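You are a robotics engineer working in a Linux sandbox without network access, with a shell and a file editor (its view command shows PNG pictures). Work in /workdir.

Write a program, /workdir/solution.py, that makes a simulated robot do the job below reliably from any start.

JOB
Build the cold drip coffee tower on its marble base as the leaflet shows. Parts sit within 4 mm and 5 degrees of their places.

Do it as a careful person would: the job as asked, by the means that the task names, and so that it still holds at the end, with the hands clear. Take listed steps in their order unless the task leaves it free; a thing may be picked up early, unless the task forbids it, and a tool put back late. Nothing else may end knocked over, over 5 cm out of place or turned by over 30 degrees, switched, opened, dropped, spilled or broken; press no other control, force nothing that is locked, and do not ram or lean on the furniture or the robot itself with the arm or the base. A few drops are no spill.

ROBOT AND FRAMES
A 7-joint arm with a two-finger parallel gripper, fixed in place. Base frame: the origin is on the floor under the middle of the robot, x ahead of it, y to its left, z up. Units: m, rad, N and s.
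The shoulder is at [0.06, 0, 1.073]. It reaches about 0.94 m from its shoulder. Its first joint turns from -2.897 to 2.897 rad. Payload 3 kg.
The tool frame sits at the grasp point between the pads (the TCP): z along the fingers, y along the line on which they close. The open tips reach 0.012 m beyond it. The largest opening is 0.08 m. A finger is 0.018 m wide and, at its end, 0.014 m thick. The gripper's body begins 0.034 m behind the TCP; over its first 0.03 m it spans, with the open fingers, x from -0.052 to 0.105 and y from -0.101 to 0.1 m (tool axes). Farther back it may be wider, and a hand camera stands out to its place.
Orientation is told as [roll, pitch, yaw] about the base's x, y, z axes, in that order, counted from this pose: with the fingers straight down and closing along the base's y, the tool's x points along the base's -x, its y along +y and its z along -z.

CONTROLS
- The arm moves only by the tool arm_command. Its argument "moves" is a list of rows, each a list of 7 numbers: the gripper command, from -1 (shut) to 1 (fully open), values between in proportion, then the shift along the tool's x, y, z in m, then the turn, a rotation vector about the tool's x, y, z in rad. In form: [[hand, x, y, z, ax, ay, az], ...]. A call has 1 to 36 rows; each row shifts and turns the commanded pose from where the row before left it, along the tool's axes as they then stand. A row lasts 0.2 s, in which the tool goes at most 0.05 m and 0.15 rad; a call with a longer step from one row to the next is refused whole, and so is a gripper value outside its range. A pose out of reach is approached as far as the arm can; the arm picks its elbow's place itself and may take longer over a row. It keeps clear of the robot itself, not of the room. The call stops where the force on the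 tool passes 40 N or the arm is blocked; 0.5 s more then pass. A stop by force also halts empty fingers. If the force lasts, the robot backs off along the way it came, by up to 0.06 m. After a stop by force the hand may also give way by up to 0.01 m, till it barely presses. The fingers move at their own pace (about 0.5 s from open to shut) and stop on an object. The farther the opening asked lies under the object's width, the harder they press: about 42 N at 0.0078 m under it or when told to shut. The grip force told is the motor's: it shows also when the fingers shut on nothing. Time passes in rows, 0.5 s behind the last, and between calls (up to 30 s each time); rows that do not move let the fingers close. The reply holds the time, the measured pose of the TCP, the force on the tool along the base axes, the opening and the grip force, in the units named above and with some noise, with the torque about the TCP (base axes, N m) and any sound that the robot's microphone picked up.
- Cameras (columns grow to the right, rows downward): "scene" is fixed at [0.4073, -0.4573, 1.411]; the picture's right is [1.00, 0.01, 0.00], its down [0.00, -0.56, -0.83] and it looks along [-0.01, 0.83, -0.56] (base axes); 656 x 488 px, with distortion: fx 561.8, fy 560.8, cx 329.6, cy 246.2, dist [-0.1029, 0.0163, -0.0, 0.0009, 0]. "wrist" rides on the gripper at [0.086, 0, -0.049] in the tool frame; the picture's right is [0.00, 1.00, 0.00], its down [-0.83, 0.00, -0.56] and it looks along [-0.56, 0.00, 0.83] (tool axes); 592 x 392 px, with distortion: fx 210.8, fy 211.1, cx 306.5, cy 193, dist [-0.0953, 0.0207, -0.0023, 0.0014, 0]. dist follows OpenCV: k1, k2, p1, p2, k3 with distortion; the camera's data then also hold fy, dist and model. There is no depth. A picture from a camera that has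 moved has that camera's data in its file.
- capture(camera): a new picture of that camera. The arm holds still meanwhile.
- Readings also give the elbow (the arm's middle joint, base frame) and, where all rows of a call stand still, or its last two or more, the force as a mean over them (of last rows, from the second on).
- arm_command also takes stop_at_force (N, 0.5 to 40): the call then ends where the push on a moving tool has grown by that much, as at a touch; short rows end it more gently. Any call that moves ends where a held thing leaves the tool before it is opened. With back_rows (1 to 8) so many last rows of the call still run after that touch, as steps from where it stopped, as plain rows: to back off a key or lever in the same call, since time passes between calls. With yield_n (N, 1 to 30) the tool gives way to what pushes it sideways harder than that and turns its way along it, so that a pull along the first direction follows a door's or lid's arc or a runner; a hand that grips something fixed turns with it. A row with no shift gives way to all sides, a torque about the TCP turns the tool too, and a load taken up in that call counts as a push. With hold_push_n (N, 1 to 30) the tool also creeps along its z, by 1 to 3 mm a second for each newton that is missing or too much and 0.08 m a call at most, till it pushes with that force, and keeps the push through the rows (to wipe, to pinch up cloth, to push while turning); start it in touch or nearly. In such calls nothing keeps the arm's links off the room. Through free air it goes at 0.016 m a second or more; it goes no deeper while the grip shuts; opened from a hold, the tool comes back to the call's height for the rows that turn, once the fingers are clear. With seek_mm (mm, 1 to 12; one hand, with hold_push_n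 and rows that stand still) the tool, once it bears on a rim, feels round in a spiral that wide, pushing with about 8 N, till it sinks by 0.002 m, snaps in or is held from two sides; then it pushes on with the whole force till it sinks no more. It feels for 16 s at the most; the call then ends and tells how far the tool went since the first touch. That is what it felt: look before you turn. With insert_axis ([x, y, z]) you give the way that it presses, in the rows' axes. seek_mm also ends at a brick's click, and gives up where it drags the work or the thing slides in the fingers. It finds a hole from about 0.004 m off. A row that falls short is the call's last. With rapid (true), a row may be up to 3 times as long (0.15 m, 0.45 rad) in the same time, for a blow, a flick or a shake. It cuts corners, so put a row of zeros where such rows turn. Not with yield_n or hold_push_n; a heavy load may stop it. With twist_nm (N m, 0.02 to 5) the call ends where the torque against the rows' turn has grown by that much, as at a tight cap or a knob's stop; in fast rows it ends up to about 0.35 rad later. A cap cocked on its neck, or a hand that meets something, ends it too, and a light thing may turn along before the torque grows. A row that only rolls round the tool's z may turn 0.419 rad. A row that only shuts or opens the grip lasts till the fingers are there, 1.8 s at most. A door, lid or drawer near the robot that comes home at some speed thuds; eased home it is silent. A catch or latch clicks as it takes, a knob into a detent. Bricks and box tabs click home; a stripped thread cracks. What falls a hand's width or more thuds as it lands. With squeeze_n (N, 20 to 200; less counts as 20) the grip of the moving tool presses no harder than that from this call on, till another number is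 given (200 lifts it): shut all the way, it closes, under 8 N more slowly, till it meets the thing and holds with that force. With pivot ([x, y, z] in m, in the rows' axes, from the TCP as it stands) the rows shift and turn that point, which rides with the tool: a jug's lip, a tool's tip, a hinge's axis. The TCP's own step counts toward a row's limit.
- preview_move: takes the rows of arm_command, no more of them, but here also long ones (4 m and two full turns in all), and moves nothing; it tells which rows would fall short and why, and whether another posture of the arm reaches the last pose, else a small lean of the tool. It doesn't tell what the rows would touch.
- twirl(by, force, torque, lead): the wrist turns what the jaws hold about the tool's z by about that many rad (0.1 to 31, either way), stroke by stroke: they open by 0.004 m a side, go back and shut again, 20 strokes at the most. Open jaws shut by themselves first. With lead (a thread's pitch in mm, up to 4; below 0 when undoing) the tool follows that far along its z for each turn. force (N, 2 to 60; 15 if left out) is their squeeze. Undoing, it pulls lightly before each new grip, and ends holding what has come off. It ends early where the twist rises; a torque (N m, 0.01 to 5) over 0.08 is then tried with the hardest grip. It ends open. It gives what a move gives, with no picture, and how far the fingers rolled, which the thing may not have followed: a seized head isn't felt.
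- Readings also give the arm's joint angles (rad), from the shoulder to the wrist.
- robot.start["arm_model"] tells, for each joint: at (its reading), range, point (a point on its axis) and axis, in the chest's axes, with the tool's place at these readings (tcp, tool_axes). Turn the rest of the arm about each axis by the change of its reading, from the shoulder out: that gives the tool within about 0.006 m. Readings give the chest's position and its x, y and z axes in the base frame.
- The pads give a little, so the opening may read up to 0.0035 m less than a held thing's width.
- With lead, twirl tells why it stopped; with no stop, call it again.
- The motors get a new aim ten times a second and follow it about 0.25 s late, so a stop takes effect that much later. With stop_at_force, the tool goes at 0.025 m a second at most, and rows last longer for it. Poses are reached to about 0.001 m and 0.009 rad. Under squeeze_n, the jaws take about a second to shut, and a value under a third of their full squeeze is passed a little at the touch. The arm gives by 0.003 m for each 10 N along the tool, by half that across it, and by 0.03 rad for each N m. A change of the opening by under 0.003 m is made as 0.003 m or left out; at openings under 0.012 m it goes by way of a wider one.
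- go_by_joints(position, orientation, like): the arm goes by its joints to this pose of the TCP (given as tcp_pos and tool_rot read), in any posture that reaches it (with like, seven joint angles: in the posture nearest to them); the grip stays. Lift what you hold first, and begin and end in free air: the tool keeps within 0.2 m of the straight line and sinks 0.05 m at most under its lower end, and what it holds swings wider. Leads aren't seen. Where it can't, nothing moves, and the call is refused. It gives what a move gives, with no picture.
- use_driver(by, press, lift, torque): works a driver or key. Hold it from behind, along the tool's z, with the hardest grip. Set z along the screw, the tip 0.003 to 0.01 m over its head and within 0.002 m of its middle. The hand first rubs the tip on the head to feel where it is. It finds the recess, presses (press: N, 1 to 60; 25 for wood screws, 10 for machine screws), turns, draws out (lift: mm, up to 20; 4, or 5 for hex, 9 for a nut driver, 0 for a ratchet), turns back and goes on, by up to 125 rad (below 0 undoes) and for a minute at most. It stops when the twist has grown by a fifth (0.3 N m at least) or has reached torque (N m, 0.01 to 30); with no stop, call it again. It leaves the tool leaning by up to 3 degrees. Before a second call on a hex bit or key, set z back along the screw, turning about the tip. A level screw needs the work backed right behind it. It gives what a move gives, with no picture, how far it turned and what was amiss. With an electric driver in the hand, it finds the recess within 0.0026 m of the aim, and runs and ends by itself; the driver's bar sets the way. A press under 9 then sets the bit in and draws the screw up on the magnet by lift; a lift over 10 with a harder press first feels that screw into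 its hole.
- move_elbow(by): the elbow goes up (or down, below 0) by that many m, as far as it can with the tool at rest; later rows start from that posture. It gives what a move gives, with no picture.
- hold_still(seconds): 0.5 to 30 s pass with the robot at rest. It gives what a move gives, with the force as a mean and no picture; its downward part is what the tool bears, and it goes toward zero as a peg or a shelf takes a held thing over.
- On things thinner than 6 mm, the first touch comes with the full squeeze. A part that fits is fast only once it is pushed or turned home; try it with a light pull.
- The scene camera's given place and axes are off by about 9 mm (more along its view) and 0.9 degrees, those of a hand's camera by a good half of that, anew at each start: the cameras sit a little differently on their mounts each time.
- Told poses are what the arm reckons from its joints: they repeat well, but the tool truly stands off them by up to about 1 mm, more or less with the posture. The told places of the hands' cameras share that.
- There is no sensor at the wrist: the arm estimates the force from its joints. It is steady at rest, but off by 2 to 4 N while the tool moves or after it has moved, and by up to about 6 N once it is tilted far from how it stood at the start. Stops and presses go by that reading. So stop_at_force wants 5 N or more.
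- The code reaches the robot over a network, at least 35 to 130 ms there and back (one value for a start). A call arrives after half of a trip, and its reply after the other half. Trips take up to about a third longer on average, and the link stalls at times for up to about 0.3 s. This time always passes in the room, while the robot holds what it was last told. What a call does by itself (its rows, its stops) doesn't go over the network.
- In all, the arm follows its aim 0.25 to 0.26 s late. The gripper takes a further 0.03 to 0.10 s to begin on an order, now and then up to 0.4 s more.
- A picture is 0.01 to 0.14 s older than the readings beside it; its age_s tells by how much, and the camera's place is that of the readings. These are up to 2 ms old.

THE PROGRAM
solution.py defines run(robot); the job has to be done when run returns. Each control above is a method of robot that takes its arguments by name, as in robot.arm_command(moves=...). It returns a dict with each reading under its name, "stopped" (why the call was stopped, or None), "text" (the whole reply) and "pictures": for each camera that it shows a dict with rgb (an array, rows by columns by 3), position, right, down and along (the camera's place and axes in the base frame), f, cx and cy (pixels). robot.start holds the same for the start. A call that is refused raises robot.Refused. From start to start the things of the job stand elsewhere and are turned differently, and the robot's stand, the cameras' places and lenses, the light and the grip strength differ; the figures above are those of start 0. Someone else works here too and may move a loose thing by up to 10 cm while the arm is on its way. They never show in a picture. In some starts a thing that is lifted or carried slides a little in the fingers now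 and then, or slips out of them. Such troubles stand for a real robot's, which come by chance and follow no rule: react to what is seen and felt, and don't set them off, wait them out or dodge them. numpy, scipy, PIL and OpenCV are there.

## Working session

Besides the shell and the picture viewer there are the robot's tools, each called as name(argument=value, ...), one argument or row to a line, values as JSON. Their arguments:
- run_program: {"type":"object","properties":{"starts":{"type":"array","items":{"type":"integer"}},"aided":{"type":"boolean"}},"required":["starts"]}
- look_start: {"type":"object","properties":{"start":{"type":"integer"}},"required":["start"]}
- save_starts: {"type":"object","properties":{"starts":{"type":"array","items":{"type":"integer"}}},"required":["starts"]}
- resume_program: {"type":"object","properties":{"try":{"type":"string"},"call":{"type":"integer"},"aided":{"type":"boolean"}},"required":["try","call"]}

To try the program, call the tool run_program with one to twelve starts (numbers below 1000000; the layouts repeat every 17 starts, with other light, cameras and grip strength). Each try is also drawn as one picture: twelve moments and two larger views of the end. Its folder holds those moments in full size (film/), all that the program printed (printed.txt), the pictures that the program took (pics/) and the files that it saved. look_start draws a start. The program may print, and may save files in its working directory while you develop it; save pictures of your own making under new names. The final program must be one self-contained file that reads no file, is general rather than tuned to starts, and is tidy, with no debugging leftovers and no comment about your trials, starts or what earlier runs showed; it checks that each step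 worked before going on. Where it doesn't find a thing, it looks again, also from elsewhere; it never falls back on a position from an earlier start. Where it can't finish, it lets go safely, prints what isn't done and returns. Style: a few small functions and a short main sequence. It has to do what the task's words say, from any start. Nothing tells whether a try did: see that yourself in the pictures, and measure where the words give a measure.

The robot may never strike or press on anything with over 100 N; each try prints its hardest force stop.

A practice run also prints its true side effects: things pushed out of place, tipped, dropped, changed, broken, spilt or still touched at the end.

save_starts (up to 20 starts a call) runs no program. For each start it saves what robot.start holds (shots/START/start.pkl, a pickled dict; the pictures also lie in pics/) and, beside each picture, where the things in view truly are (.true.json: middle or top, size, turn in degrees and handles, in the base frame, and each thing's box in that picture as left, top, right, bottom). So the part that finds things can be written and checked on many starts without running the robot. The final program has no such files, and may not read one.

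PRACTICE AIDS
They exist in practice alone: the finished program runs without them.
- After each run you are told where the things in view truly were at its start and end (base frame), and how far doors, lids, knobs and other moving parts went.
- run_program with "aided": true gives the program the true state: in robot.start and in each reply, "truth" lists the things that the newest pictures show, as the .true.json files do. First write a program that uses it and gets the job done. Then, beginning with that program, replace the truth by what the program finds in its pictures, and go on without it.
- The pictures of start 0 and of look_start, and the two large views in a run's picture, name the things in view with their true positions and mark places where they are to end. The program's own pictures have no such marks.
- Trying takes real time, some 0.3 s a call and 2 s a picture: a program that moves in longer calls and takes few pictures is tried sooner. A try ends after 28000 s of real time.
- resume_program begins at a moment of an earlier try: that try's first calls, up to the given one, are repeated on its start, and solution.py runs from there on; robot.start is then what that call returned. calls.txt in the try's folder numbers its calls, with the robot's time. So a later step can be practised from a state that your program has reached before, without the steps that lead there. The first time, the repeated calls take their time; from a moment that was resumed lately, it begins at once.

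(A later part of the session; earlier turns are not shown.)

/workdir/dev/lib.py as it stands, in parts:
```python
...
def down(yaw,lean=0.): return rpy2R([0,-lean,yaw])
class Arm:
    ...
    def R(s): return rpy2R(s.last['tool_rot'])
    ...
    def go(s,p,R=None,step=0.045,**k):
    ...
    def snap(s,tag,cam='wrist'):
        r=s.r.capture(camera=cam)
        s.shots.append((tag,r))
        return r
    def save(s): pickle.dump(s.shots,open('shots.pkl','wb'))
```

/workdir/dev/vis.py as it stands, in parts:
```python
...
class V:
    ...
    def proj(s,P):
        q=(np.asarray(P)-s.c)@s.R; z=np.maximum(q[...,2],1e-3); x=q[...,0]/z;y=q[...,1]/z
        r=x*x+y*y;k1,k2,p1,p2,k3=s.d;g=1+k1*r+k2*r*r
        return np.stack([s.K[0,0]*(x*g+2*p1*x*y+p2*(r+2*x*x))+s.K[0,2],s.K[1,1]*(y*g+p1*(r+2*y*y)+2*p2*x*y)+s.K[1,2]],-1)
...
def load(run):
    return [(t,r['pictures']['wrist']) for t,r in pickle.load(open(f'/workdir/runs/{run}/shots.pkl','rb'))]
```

View /workdir/tmp/b.png

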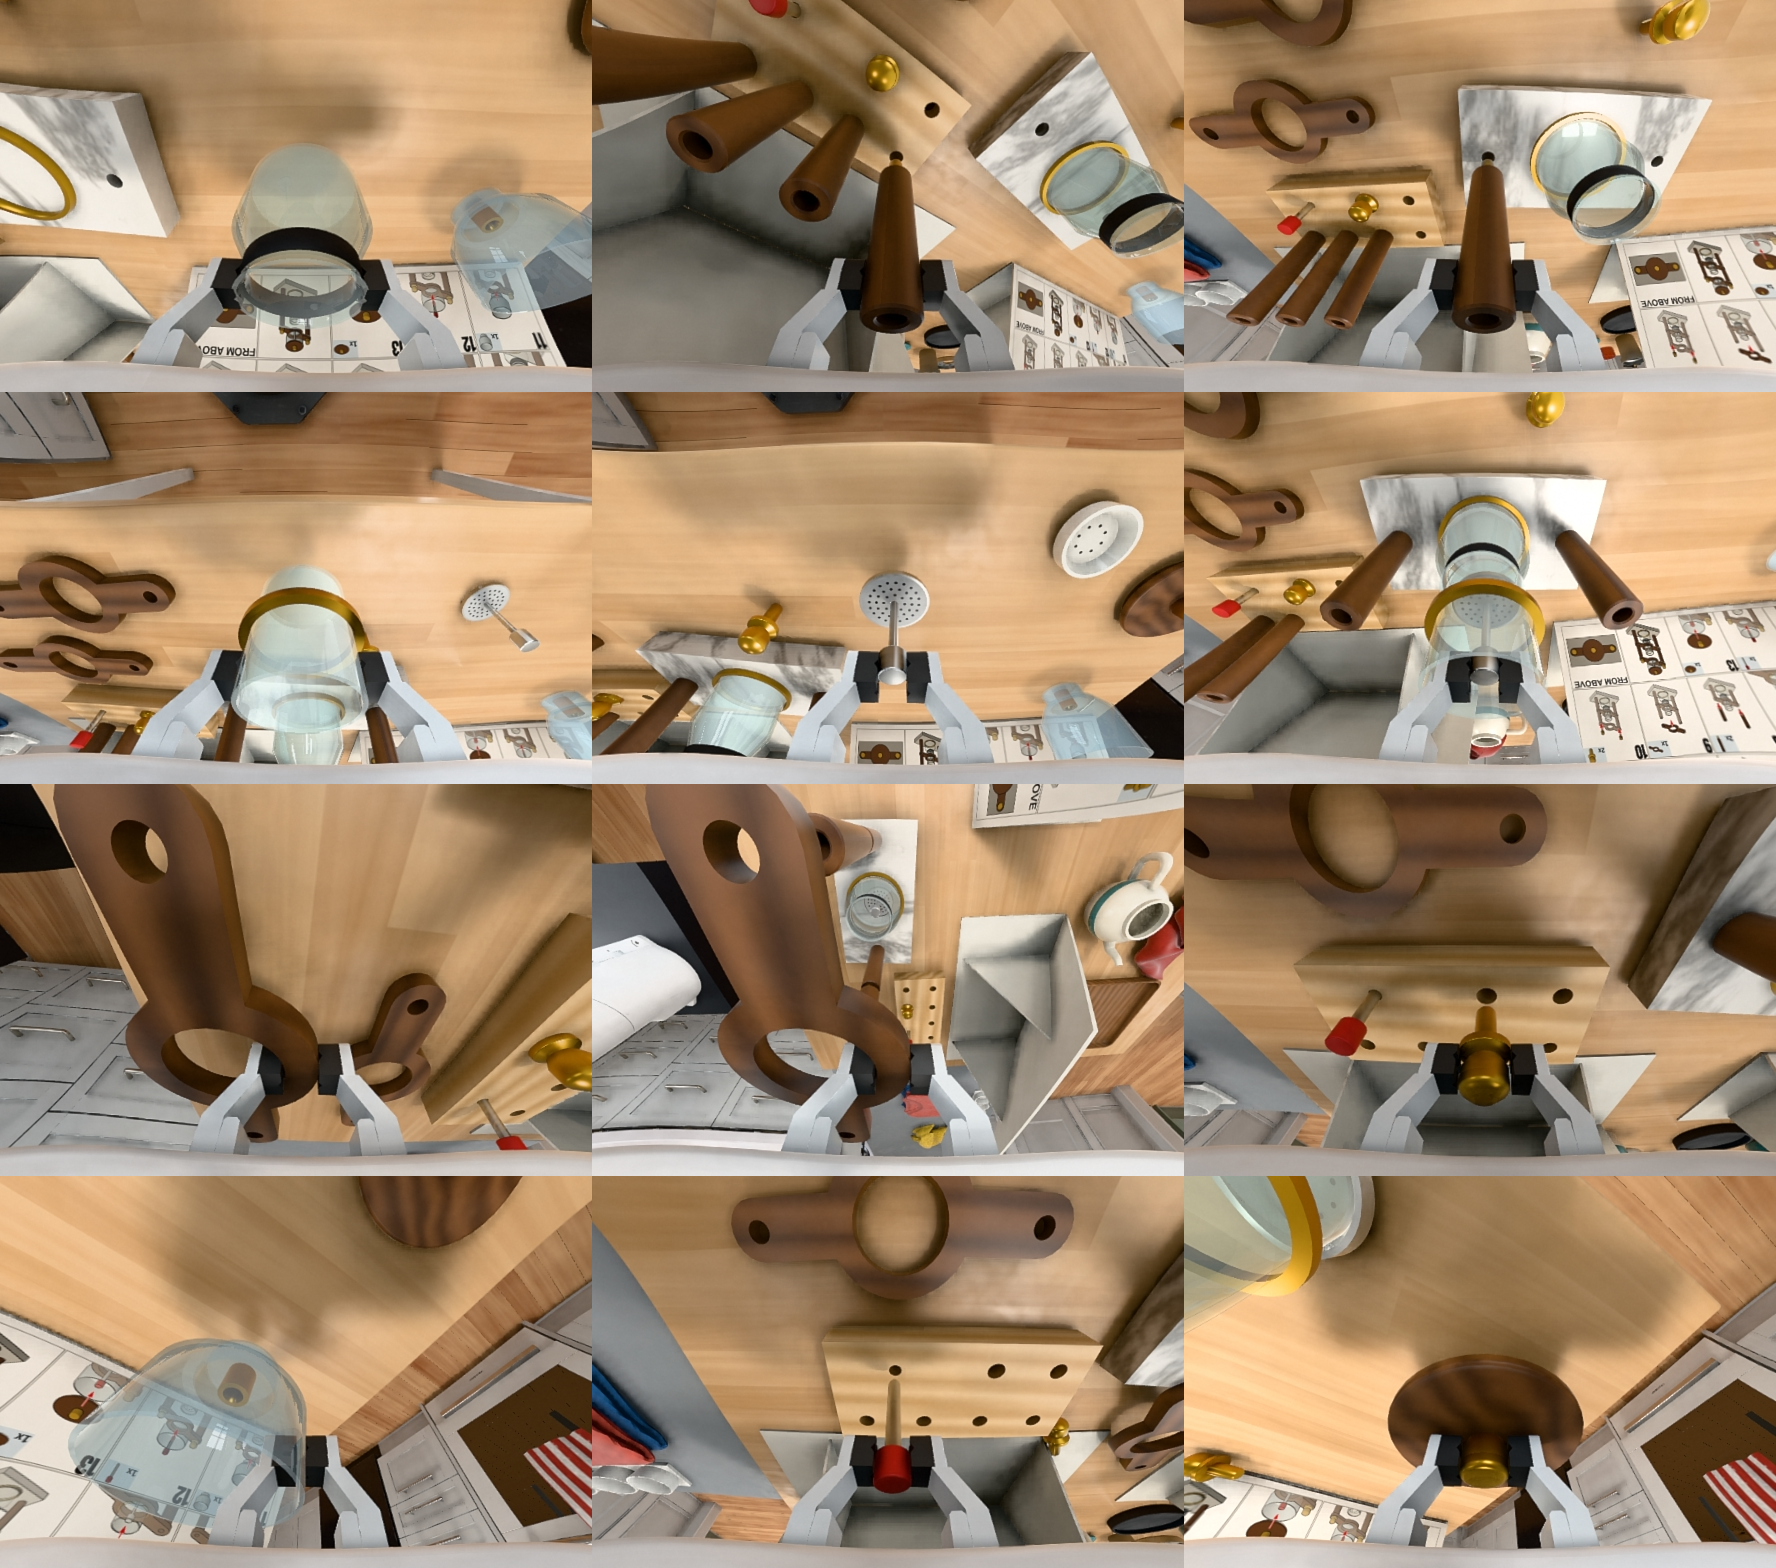

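```bash
cd /workdir; awk '/finial lifted/,/finial rel/' runs/007_start2/printed.txt | grep -v -E "chest|joint|elbow" | cut -c1-200; grep -n "heard" runs/007_start2/printed.txt | cut -c1-100; cd dev; cat > o2.py <<'EOF'
from mer import *
S=load('007_start2')
def g(n,k=0): return V([p for t,p in S if t==n][k],cal)
def crop(v,P,h=40,f=6):
    u,w=v.proj(P); return cv2.resize(cv2.getRectSubPix(v.rgb,(2*h,2*h),(float(u),float(w)))[...,::-1],None,fx=f,fy=f,interpolation=cv2.INTER_CUBIC)
L=[crop(g('post held'),[0.657,-0.055,0.79]),crop(g('post near'),[0.557,0.037,0.78]),crop(g('finial held'),[0.603,-0.105,0.79]),crop(g('needle held'),[0.603,-0.18,0.79]),
crop(g('finial near'),[0.557,0.037,1.02]),crop(g('finial down'),[0.557,0.037,1.02]),crop(g('finial near',1),[0.569,0.207,1.02]),crop(g('finial down',1),[0.569,0.207,1.02])]
cv2.imwrite('../tmp/a.png',np.vstack([np.hstack(L[:4]),np.hstack(L[4:])]))
EOF
python3 o2.py
```

```text
finial lifted [ 0.602  -0.1053  0.8227] [0.5, 1.4, 0.1] [-0.3, -0.01, -0.06] 0.0246 30.1 None []
STOP stopped in row 1: the force on the tool changed by as much as was asked; the commanded pose now lies on the row's line, as far along as the tool got
clock: 236.9
tcp_pos: [0.5578, 0.0379, 1.051]
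tool_rot: [-0.002, -0.002, -0.071]
contact_force: [1.9, 0.7, 1.7]
ft_torque: [-0.24, -0.12, 0.1]
gripper_width: 0.0246
grip_force: 29.7
stops so far: 2, the hardest at 217 N
stopped in row 1: the force on the tool changed by as much as was asked; the commanded pose now lies on the row's line, as far along as the tool got go [0.5571 0.0372 1.032 ] err [ 0.7293  0.6929 19. 
finial down [0.5578 0.0379 1.051 ] [1.9, 0.7, 1.7] [-0.24, -0.12, 0.1] 0.0246 29.7 stopped in row 1: the force on the tool changed by as much as was asked; the commanded pose now lies on the row's lin
   short 14.999999999999902
clock: 254.0
tcp_pos: [0.5576, 0.0383, 1.0509]
tool_rot: [-0.002, -0.001, -0.063]
contact_force: [0.1, 0.3, 6.3]
mean force: [0.55, 0.15, 7.0]
ft_torque: [-0.11, -0.2, 0.02]
gripper_width: 0.0246
grip_force: 30.3
the tool went since the first touch: [0.0009, 0.0007, 0.0]
stops so far: 2, the hardest at 217 N
   short 14.899999999999913
finial rel [0.5576 0.0382 1.0509] [-0.2, 0.1, -0.2] [-0.05, -0.19, 0.01] 0.0452 0.2 None []
finial lifted [0.4564 0.1769 0.8218] [0.1, -1.2, -2.4] [0.05, -0.1, -0.22] 0.0246 30.5 None []
STOP stopped in row 1: the force on the tool changed by as much as was asked; the commanded pose now lies on the row's line, as far along as the tool got
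clock: 273.2
tcp_pos: [0.5696, 0.2077, 1.0525]
tool_rot: [0.004, 0.004, -0.071]
contact_force: [1.0, 1.7, 2.0]
ft_torque: [-0.1, -0.03, 0.2]
gripper_width: 0.0246
grip_force: 30.1
stops so far: 2, the hardest at 217 N
stopped in row 1: the force on the tool changed by as much as was asked; the commanded pose now lies on the row's line, as far along as the tool got go [0.5689 0.2068 1.032 ] err [ 0.6707  0.9071 20.5
finial down [0.5696 0.2077 1.0525] [1.0, 1.7, 2.0] [-0.1, -0.03, 0.2] 0.0246 30.1 stopped in row 1: the force on the tool changed by as much as was asked; the commanded pose now lies on the row's line
   short 16.499999999999957
clock: 290.4
tcp_pos: [0.5695, 0.2084, 1.052]
tool_rot: [0.002, -0.002, -0.061]
contact_force: [0.5, -0.4, 7.2]
mean force: [0.68, 0.1, 7.05]
ft_torque: [-0.13, -0.1, -0.1]
gripper_width: 0.0246
grip_force: 30.3
the tool went since the first touch: [-0.0004, 0.0006, -0.0004]
stops so far: 2, the hardest at 217 N
   short 16.000000000000014
finial rel [0.5692 0.2086 1.0522] [0.3, -0.5, -0.6] [-0.1, -0.03, -0.04] 0.0445 0.0 None []
300:bowl rel [0.608  0.1179 1.0674] [0.1, -0.1, 0.2] [0.11, 0.08, 0.16] 0.03 0.1 None ['heard']
306:needle rel [0.5631 0.122  1.0619] [0.4, 0.3, 0.1] [-0.18, -0.05, 0.34] 0.0277 0.1 None ['heard']
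312:lid rel [0.5636 0.1218 1.1005] [-0.1, -0.2, 1.6] [0.0, -0.16, 0.52] 0.0499 0.0 None ['heard']
```

View /workdir/tmp/a.png

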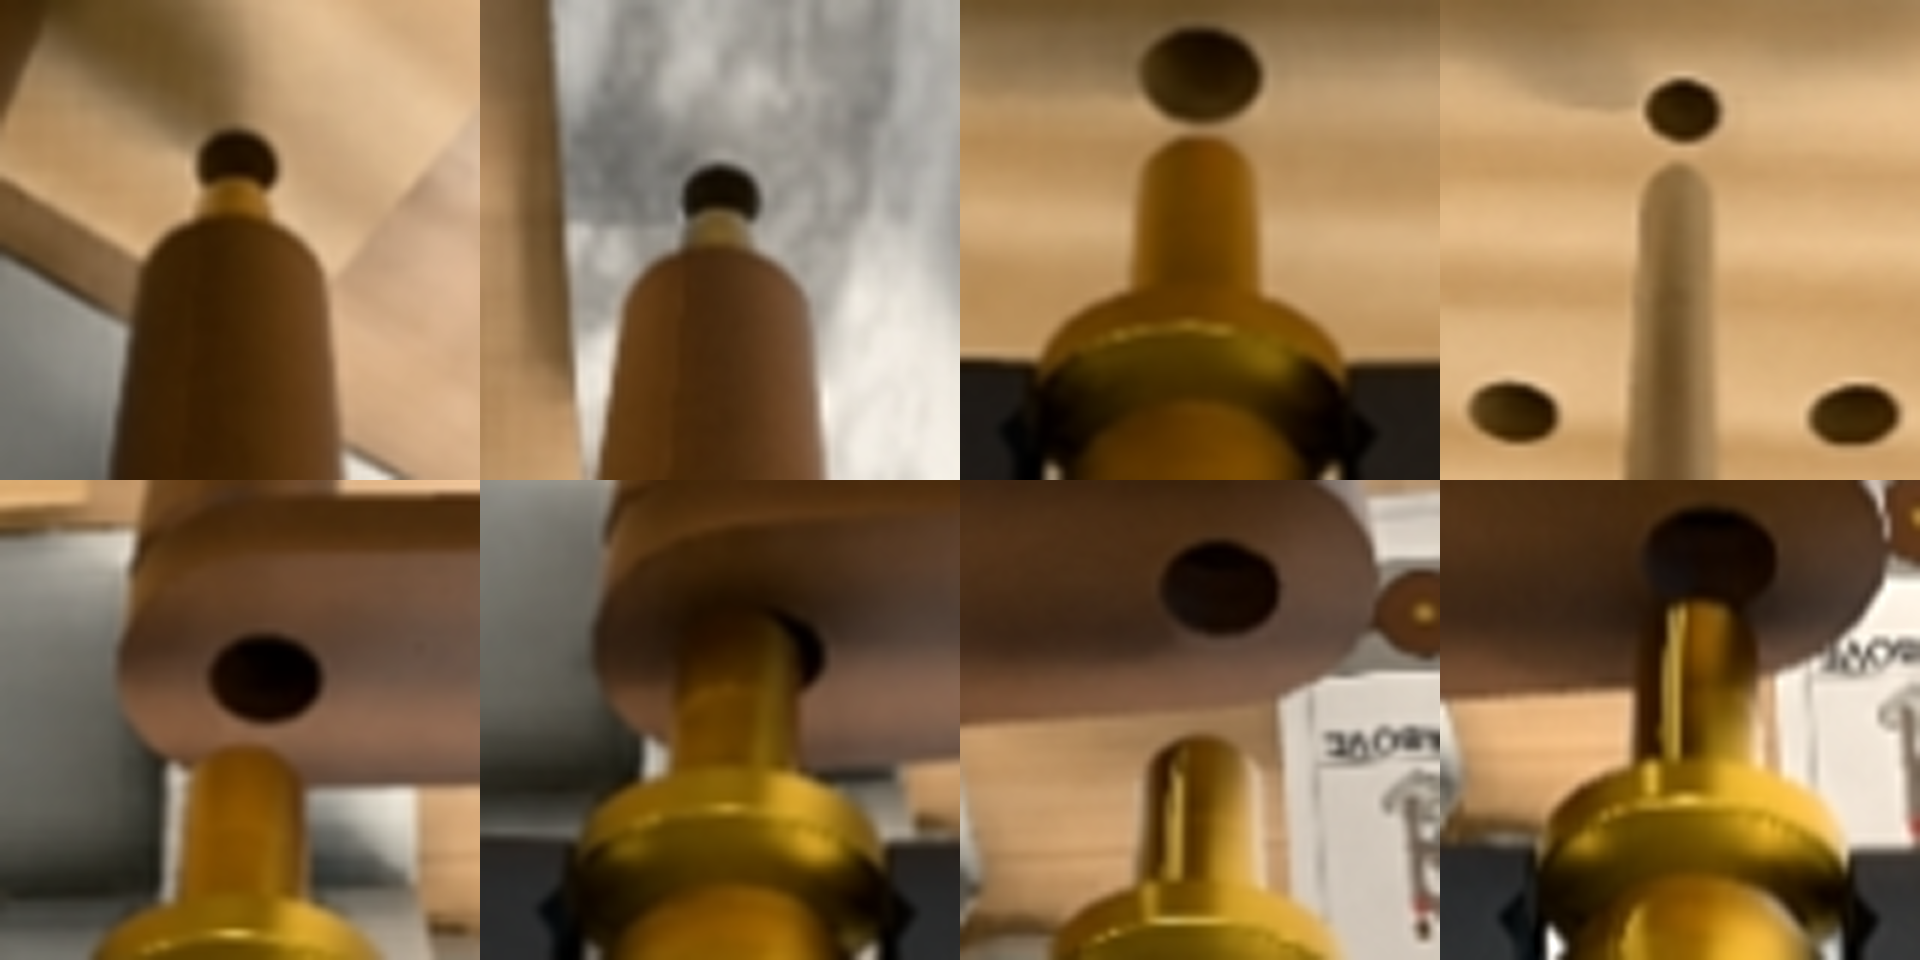

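```bash
cd /workdir; cat > solution.py <<'EOF'
import sys,os
sys.path.insert(0,'/workdir/dev')
from lib import *
def run(robot):
    a=Arm(robot)
    s=robot.start['pictures']['scene']
    aim=s['position']+s['along']*(0.76-s['position'][2])/s['along'][2]
    az0=np.arctan2(aim[1],aim[0]-0.06); print('aim',aim,az0)
    a.go([*a.p[:2],1.1])
    az=np.arctan2(a.p[1],a.p[0]-0.06)
    def pol(r,az,z): return np.array([0.06+r*np.cos(az),r*np.sin(az),z])
    offs=np.array([-0.7,-0.35,0,0.35,0.7])*(1 if az<az0 else -1)
    for t in np.linspace(az,az0+offs[0],4)[1:-1]: a.go(pol(0.52,t,1.1),down(t,-0.2))
    for o in offs:
        a.go(pol(0.58,az0+o,1.06),down(az0+o,-0.3)); a.snap('survey')
    b=[t for tag,r in a.shots for t in r['truth'] if 'base' in t['name']][-1]
    B=np.array(b['centre']); az=np.arctan2(B[1],B[0]-0.06)
    a.go([*B[:2],1.06],down(az))
    for k,(dy,lean,ahead,side,g) in enumerate(((0,0,0,0,1),(1.1,0,0,0,-1),(0,-0.4,0.06,0,0),(-1.1,0,0,0,-1),(0,0.15,-0.07,0,1))):
        a.g=g; y=az+dy
        a.go([B[0]+ahead*np.cos(y),B[1]+ahead*np.sin(y),0.92],down(y,lean)); r=a.snap('cal'); r['width']=a.last['gripper_width']; r['state']={k:v for k,v in a.last.items() if k!='truth'}
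    a.save()
    # closed loop test
    for gain in (0,0.7,1.0):
      for trial in range(2):
        p=np.array([B[0]-0.02*trial,B[1],0.95]); R=down(az+0.5*trial)
        a.go(p+[0.01,0.02,0.03],R); a.go(p+[0,0,0.01],R)
        off=np.zeros(3); roff=np.zeros(3); out=[]
        for i in range(5):
            q=p-[0,0,0.004*i]
            a.go(q+off,Rot.from_rotvec(roff).as_matrix()@R,step=0.0021)
            e=a.p-q; er=Rot.from_matrix(a.R@R.T).as_rotvec(); out.append(np.r_[e,er]*1000)
            off-=gain*e; roff-=gain*er
        print(gain,' | '.join(' '.join(f'{x:4.1f}' for x in o[[0,1,3,4,5]]) for o in out))
EOF
```

```text
(no output)
```

run_program(
  starts=[0,1,2],
  aided=true,
)

```text
start 0: the program ran to its end; ended at 74 s after 66 calls; force stops 0; side effects: none; picture: runs/008_start0/film.png
truly, at the start (base frame, m): marble tower base middle [0.429, 0.436, 0.758], turned 84.0 degrees; walnut post middle [0.692, 0.449, 0.81], turned -44.0 degrees; walnut post middle [0.728, 0.414, 0.81], turned -44.0 degrees; walnut post middle [0.764, 0.38, 0.81], turned -44.0 degrees; walnut post middle [0.8, 0.345, 0.81], turned -44.0 degrees; walnut ring shelf middle [0.711, 0.231, 0.746], turned -44.0 degrees; brass finial middle [0.497, 0.609, 0.766], turned -16.0 degrees; walnut ring shelf middle [0.583, 0.196, 0.746], turned -44.0 degrees; brass finial middle [0.583, 0.343, 0.766], turned 32.0 degrees; small glass carafe middle [0.329, 0.614, 0.781], turned 41.0 degrees; glass grounds cup middle [0.582, 0.562, 0.776], turned -130.0 degrees; steel filter disc middle [0.127, 0.609, 0.768], turned 70.0 degrees; white drip dish middle [0.22, 0.523, 0.749], turned 168.0 degrees; glass water bowl middle [0.424, 0.693, 0.782], turned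 -37.0 degrees; red valve needle middle [0.745, 0.323, 0.775], turned -44.0 degrees; walnut tower lid middle [0.224, 0.674, 0.756], turned -40.0 degrees
truly, at the end (base frame, m): marble tower base middle [0.429, 0.436, 0.758], turned 84.0 degrees; walnut post middle [0.692, 0.449, 0.81], turned -44.0 degrees; walnut post middle [0.728, 0.414, 0.81], turned -44.0 degrees; walnut post middle [0.764, 0.38, 0.81], turned -44.0 degrees; walnut post middle [0.8, 0.345, 0.81], turned -44.0 degrees; walnut ring shelf middle [0.711, 0.231, 0.746], turned -44.0 degrees; brass finial middle [0.497, 0.609, 0.766], turned -16.0 degrees; walnut ring shelf middle [0.583, 0.196, 0.746], turned -44.0 degrees; brass finial middle [0.583, 0.343, 0.766], turned 32.0 degrees; small glass carafe middle [0.329, 0.614, 0.781], turned 41.0 degrees; glass grounds cup middle [0.582, 0.562, 0.776], turned -130.0 degrees; steel filter disc middle [0.127, 0.609, 0.768], turned 70.0 degrees; white drip dish middle [0.22, 0.523, 0.749], turned 168.0 degrees; glass water bowl middle [0.424, 0.693, 0.782], turned -37.0 degrees; red valve needle middle [0.745, 0.323, 0.775], turned -44.0 degrees; walnut tower lid middle [0.224, 0.674, 0.756], turned -40.0 degrees
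aim [0.3988 0.504  0.76  ] 0.9789685392146148
0  0.2 -0.2 -0.9  2.1  0.6 |  0.3 -0.5 -0.9  2.1  0.6 |  0.3 -0.3 -0.9  2.1  0.6 |  0.5 -0.2 -0.9  2.1  0.6 |  0.3 -0.4 -0.9  2.1  0.6
0  0.6 -0.6  2.0 -0.4 -1.4 |  0.9 -0.4  2.0 -0.4 -1.4 |  0.2 -0.6  2.0 -0.4 -1.4 |  0.3 -0.5  2.0 -0.4 -1.4 |  0.4 -0.4  2.0 -0.4 -1.4
0.7  0.4 -0.1  0.0  0.0  0.6 | -0.2 -0.2  0.0  0.0  2.6 |  0.1 -0.4  1.5 -1.3 -8.4 |  0.0  0.0  0.0  0.0  1.6 |  0.1 -0.3  0.0  0.0  1.6
0.7  0.1  0.2  3.9 -0.8 -3.4 |  0.1 -0.2  3.9 -0.8 -3.4 | -0.1 -0.3 -5.1  0.0  5.6 |  0.1 -0.4  3.9 -0.8 -3.4 |  0.2 -0.2  3.9 -0.8 -3.4
1.0 -0.3  0.1  0.0  0.0  0.6 |  1.1  0.0  0.0  0.0  0.6 | -0.6  0.1  0.0  0.0  0.6 |  0.3  0.3  0.0  0.0  0.6 |  0.3 -0.6  0.0  0.0  0.6
1.0  0.7 -0.1  2.5 -2.6 -7.4 |  0.0  0.0  3.4  6.5  3.6 |  0.1 -0.1 -5.7 -2.9  1.6 |  0.2 -0.2  2.5 -2.6  3.6 | -0.9  1.3  3.5 -2.8 -7.4

start 1: the program ran to its end; ended at 81 s after 66 calls; force stops 0; side effects: none; picture: runs/008_start1/film.png
truly, at the start (base frame, m): marble tower base middle [0.284, 0.522, 0.758], turned -42.0 degrees; walnut post middle [0.576, 0.439, 0.81], turned -45.0 degrees; walnut post middle [0.612, 0.403, 0.81], turned -45.0 degrees; walnut post middle [0.647, 0.368, 0.81], turned -45.0 degrees; walnut post middle [0.683, 0.333, 0.81], turned -45.0 degrees; walnut ring shelf middle [0.534, 0.256, 0.746], turned -43.0 degrees; brass finial middle [0.495, 0.456, 0.766], turned -10.0 degrees; walnut ring shelf middle [0.423, 0.22, 0.746], turned -41.0 degrees; brass finial middle [0.701, 0.212, 0.766], turned 51.0 degrees; small glass carafe middle [0.319, 0.675, 0.781], turned 134.0 degrees; glass grounds cup middle [0.169, 0.437, 0.776], turned 72.0 degrees; steel filter disc middle [0.278,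 0.36, 0.768], turned -178.0 degrees; white drip dish middle [0.032, 0.595, 0.749], turned -34.0 degrees; glass water bowl middle [0.155, 0.646, 0.782], turned 135.0 degrees; red valve needle middle [0.627, 0.312, 0.775], turned -45.0 degrees; walnut tower lid middle [0.078, 0.745, 0.756], turned 117.0 degrees
truly, at the end (base frame, m): marble tower base middle [0.284, 0.522, 0.758], turned -42.0 degrees; walnut post middle [0.576, 0.439, 0.81], turned -45.0 degrees; walnut post middle [0.612, 0.403, 0.81], turned -45.0 degrees; walnut post middle [0.647, 0.368, 0.81], turned -45.0 degrees; walnut post middle [0.683, 0.333, 0.81], turned -45.0 degrees; walnut ring shelf middle [0.534, 0.256, 0.746], turned -43.0 degrees; brass finial middle [0.495, 0.456, 0.766], turned -10.0 degrees; walnut ring shelf middle [0.423, 0.22, 0.746], turned -41.0 degrees; brass finial middle [0.701, 0.212, 0.766], turned 51.0 degrees; small glass carafe middle [0.319, 0.675, 0.781], turned 134.0 degrees; glass grounds cup middle [0.169, 0.437, 0.776], turned 72.0 degrees; steel filter disc middle [0.278, 0.36, 0.768], turned -178.0 degrees; white drip dish middle [0.032, 0.595, 0.749], turned -34.0 degrees; glass water bowl middle [0.155, 0.646, 0.782], turned 135.0 degrees; red valve needle middle [0.627, 0.312, 0.775], turned -45.0 degrees; walnut tower lid middle [0.078, 0.745, 0.756], turned 117.0 degrees
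aim [0.3043 0.541  0.76  ] 1.1467364485884355
0  0.1 -0.5  0.8  1.8 -5.4 |  0.3 -0.4  2.6  1.0 -5.4 |  0.3 -0.2  2.6  1.0 -5.4 |  0.4  0.1  0.8  1.8 -5.4 |  0.4  0.0  0.8  1.8 -5.4
0  0.2 -0.5  0.8  2.1  1.6 |  0.2 -0.3  1.0  0.1  1.6 |  0.3 -0.3  1.0  0.1  1.6 |  0.4 -0.1  1.0  0.1  1.6 |  0.3 -0.3  0.8  2.1  1.6
0.7  0.1 -0.2 -3.4 -2.9 -3.4 |  0.0 -0.1  3.6  8.3 -3.4 | -0.3  0.4  6.3 -0.5  5.6 | -0.2 -0.7 -3.0 -2.0 -2.4 |  0.2  0.0 -3.9 -1.6 -2.4
0.7  0.3  0.0 -2.2  1.8  1.6 |  0.1 -0.2 -2.2  1.8  1.6 |  0.0  0.1 -2.2  1.8  1.6 |  0.0  0.0  3.6 -6.7 -3.5 |  0.0  0.2  3.8  2.4 -4.4
1.0  0.2  0.1 -1.8  0.8 -1.4 |  0.3 -0.1  0.0  0.0 -1.4 | -0.4  0.0  0.0  0.0 -1.4 | -0.5  0.0  0.0  0.0 -1.4 |  0.6  0.2  0.0  0.0  5.6
1.0  0.0  0.0  0.2 -2.0 -2.4 |  0.1 -0.1  0.2 -2.0 -2.4 |  0.2  0.0 -0.7  7.0  6.6 | -0.2  0.1  2.2 -1.8 -2.4 | -0.1 -0.5  2.2 -1.8 -2.4

start 2: the program ran to its end; ended at 70 s after 66 calls; force stops 0; side effects: none; picture: runs/008_start2/film.png
truly, at the start (base frame, m): marble tower base middle [0.563, 0.122, 0.758], turned -94.0 degrees; walnut post middle [0.657, -0.055, 0.81], turned -90.0 degrees; walnut post middle [0.657, -0.105, 0.81], turned -90.0 degrees; walnut post middle [0.657, -0.155, 0.81], turned -90.0 degrees; walnut post middle [0.657, -0.205, 0.81], turned -90.0 degrees; walnut ring shelf middle [0.513, -0.177, 0.746], turned -89.0 degrees; brass finial middle [0.457, 0.176, 0.766], turned -62.0 degrees; walnut ring shelf middle [0.408, -0.104, 0.746], turned -85.0 degrees; brass finial middle [0.603, -0.105, 0.768], turned -90.0 degrees; small glass carafe middle [0.577, 0.354, 0.781], turned 77.0 degrees; glass grounds cup middle [0.378, 0.116, 0.776], turned -145.0 degrees; steel filter disc middle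 [0.413, 0.291, 0.768], turned -94.0 degrees; white drip dish middle [0.383, 0.439, 0.749], turned 166.0 degrees; glass water bowl middle [0.617, 0.529, 0.782], turned -146.0 degrees; red valve needle middle [0.603, -0.18, 0.775], turned -90.0 degrees; walnut tower lid middle [0.442, 0.558, 0.756], turned -81.0 degrees
truly, at the end (base frame, m): marble tower base middle [0.563, 0.122, 0.758], turned -94.0 degrees; walnut post middle [0.657, -0.055, 0.81], turned -90.0 degrees; walnut post middle [0.657, -0.105, 0.81], turned -90.0 degrees; walnut post middle [0.657, -0.155, 0.81], turned -90.0 degrees; walnut post middle [0.657, -0.205, 0.81], turned -90.0 degrees; brass finial middle [0.457, 0.176, 0.766], turned -62.0 degrees; walnut ring shelf middle [0.408, -0.104, 0.746], turned -85.0 degrees; brass finial middle [0.603, -0.105, 0.768], turned -90.0 degrees; small glass carafe middle [0.577, 0.354, 0.781], turned 77.0 degrees; glass grounds cup middle [0.378, 0.116, 0.776], turned -145.0 degrees; steel filter disc middle [0.413, 0.291, 0.768], turned -94.0 degrees; white drip dish middle [0.383, 0.439, 0.749], turned 166.0 degrees; glass water bowl middle [0.617, 0.529, 0.782], turned -146.0 degrees; red valve needle middle [0.603, -0.18, 0.775], turned -90.0 degrees; walnut tower lid middle [0.442, 0.558, 0.756], turned -81.0 degrees; peg block middle [0.63, -0.13, 0.754], turned -90.0 degrees
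aim [0.533  0.2158 0.76  ] 0.428042819124961
0  0.2  1.0  0.5 -1.9 -2.9 |  0.1  1.0  0.0  0.0 -2.9 |  0.1  0.8  0.5 -1.9 -2.9 |  0.1  0.8  0.5 -1.9 -2.9 |  0.1  0.7  0.0  0.0 -2.9
0 -0.2  1.0  1.3 -1.5 -4.9 | -0.2  1.0 -0.1 -2.8 -5.0 | -0.2  1.2 -0.1 -2.8 -5.0 | -0.3  1.1  1.3 -1.5 -4.9 |  0.0  1.2 -0.1 -2.8 -5.0
0.7 -0.3  0.6  2.4  2.6 -4.0 |  0.3  0.2  0.5 -1.9  3.1 |  0.1  0.1  0.5 -1.9  3.1 |  0.4  0.2  0.5 -1.9  3.1 | -0.4  0.6  0.5 -1.9 -5.9
0.7  0.0  0.6  2.0 -2.2  2.1 |  0.0  0.6  0.5 -3.6  2.0 |  0.9  0.2 -0.5  3.6 -5.0 | -0.4 -0.6 -1.9  5.0 -5.0 | -0.1  0.4 -3.7 -3.4  4.1
1.0  0.2  0.9  1.2 -4.9 -3.9 | -0.3  0.0  4.4  3.1  5.0 | -0.2  0.3 -7.3  0.3 -5.9 |  0.0 -0.2  4.4  3.1  5.0 |  0.5 -0.1 -0.5 -6.3 -6.0
1.0 -0.3  0.7  1.3 -1.5  0.1 |  0.1  0.8  1.3 -1.5  0.1 | -0.1 -0.7  1.3 -1.5  0.1 |  0.5  0.2 -6.9  3.2  0.1 |  0.5  0.4  1.3 -1.5  0.1
```

```bash
cd /workdir; ls runs; cat runs/00[89]*/printed.txt runs/010*/printed.txt | cut -c1-200
```

```text
002_start7
003_start2
004_start2
005_start2
006_start2
007_start2
008_start0
008_start1
008_start2
aim [0.3988 0.504  0.76  ] 0.9789685392146148
0  0.2 -0.2 -0.9  2.1  0.6 |  0.3 -0.5 -0.9  2.1  0.6 |  0.3 -0.3 -0.9  2.1  0.6 |  0.5 -0.2 -0.9  2.1  0.6 |  0.3 -0.4 -0.9  2.1  0.6
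0  0.6 -0.6  2.0 -0.4 -1.4 |  0.9 -0.4  2.0 -0.4 -1.4 |  0.2 -0.6  2.0 -0.4 -1.4 |  0.3 -0.5  2.0 -0.4 -1.4 |  0.4 -0.4  2.0 -0.4 -1.4
0.7  0.4 -0.1  0.0  0.0  0.6 | -0.2 -0.2  0.0  0.0  2.6 |  0.1 -0.4  1.5 -1.3 -8.4 |  0.0  0.0  0.0  0.0  1.6 |  0.1 -0.3  0.0  0.0  1.6
0.7  0.1  0.2  3.9 -0.8 -3.4 |  0.1 -0.2  3.9 -0.8 -3.4 | -0.1 -0.3 -5.1  0.0  5.6 |  0.1 -0.4  3.9 -0.8 -3.4 |  0.2 -0.2  3.9 -0.8 -3.4
1.0 -0.3  0.1  0.0  0.0  0.6 |  1.1  0.0  0.0  0.0  0.6 | -0.6  0.1  0.0  0.0  0.6 |  0.3  0.3  0.0  0.0  0.6 |  0.3 -0.6  0.0  0.0  0.6
1.0  0.7 -0.1  2.5 -2.6 -7.4 |  0.0  0.0  3.4  6.5  3.6 |  0.1 -0.1 -5.7 -2.9  1.6 |  0.2 -0.2  2.5 -2.6  3.6 | -0.9  1.3  3.5 -2.8 -7.4
aim [0.3043 0.541  0.76  ] 1.1467364485884355
0  0.1 -0.5  0.8  1.8 -5.4 |  0.3 -0.4  2.6  1.0 -5.4 |  0.3 -0.2  2.6  1.0 -5.4 |  0.4  0.1  0.8  1.8 -5.4 |  0.4  0.0  0.8  1.8 -5.4
0  0.2 -0.5  0.8  2.1  1.6 |  0.2 -0.3  1.0  0.1  1.6 |  0.3 -0.3  1.0  0.1  1.6 |  0.4 -0.1  1.0  0.1  1.6 |  0.3 -0.3  0.8  2.1  1.6
0.7  0.1 -0.2 -3.4 -2.9 -3.4 |  0.0 -0.1  3.6  8.3 -3.4 | -0.3  0.4  6.3 -0.5  5.6 | -0.2 -0.7 -3.0 -2.0 -2.4 |  0.2  0.0 -3.9 -1.6 -2.4
0.7  0.3  0.0 -2.2  1.8  1.6 |  0.1 -0.2 -2.2  1.8  1.6 |  0.0  0.1 -2.2  1.8  1.6 |  0.0  0.0  3.6 -6.7 -3.5 |  0.0  0.2  3.8  2.4 -4.4
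1.0  0.2  0.1 -1.8  0.8 -1.4 |  0.3 -0.1  0.0  0.0 -1.4 | -0.4  0.0  0.0  0.0 -1.4 | -0.5  0.0  0.0  0.0 -1.4 |  0.6  0.2  0.0  0.0  5.6
1.0  0.0  0.0  0.2 -2.0 -2.4 |  0.1 -0.1  0.2 -2.0 -2.4 |  0.2  0.0 -0.7  7.0  6.6 | -0.2  0.1  2.2 -1.8 -2.4 | -0.1 -0.5  2.2 -1.8 -2.4
aim [0.533  0.2158 0.76  ] 0.428042819124961
0  0.2  1.0  0.5 -1.9 -2.9 |  0.1  1.0  0.0  0.0 -2.9 |  0.1  0.8  0.5 -1.9 -2.9 |  0.1  0.8  0.5 -1.9 -2.9 |  0.1  0.7  0.0  0.0 -2.9
0 -0.2  1.0  1.3 -1.5 -4.9 | -0.2  1.0 -0.1 -2.8 -5.0 | -0.2  1.2 -0.1 -2.8 -5.0 | -0.3  1.1  1.3 -1.5 -4.9 |  0.0  1.2 -0.1 -2.8 -5.0
0.7 -0.3  0.6  2.4  2.6 -4.0 |  0.3  0.2  0.5 -1.9  3.1 |  0.1  0.1  0.5 -1.9  3.1 |  0.4  0.2  0.5 -1.9  3.1 | -0.4  0.6  0.5 -1.9 -5.9
0.7  0.0  0.6  2.0 -2.2  2.1 |  0.0  0.6  0.5 -3.6  2.0 |  0.9  0.2 -0.5  3.6 -5.0 | -0.4 -0.6 -1.9  5.0 -5.0 | -0.1  0.4 -3.7 -3.4  4.1
1.0  0.2  0.9  1.2 -4.9 -3.9 | -0.3  0.0  4.4  3.1  5.0 | -0.2  0.3 -7.3  0.3 -5.9 |  0.0 -0.2  4.4  3.1  5.0 |  0.5 -0.1 -0.5 -6.3 -6.0
1.0 -0.3  0.7  1.3 -1.5  0.1 |  0.1  0.8  1.3 -1.5  0.1 | -0.1 -0.7  1.3 -1.5  0.1 |  0.5  0.2 -6.9  3.2  0.1 |  0.5  0.4  1.3 -1.5  0.1cat: 'runs/010*/printed.txt': No such file or directory
```

```bash
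cd /workdir; python3 - <<'EOF'
s=open('solution.py').read()
s=s[:s.index('    # closed loop')].replace("; print('aim',aim,az0)","")
open('solution.py','w').write(s)
EOF
cp solution.py dev/collect.py
```

```text
(no output)
```

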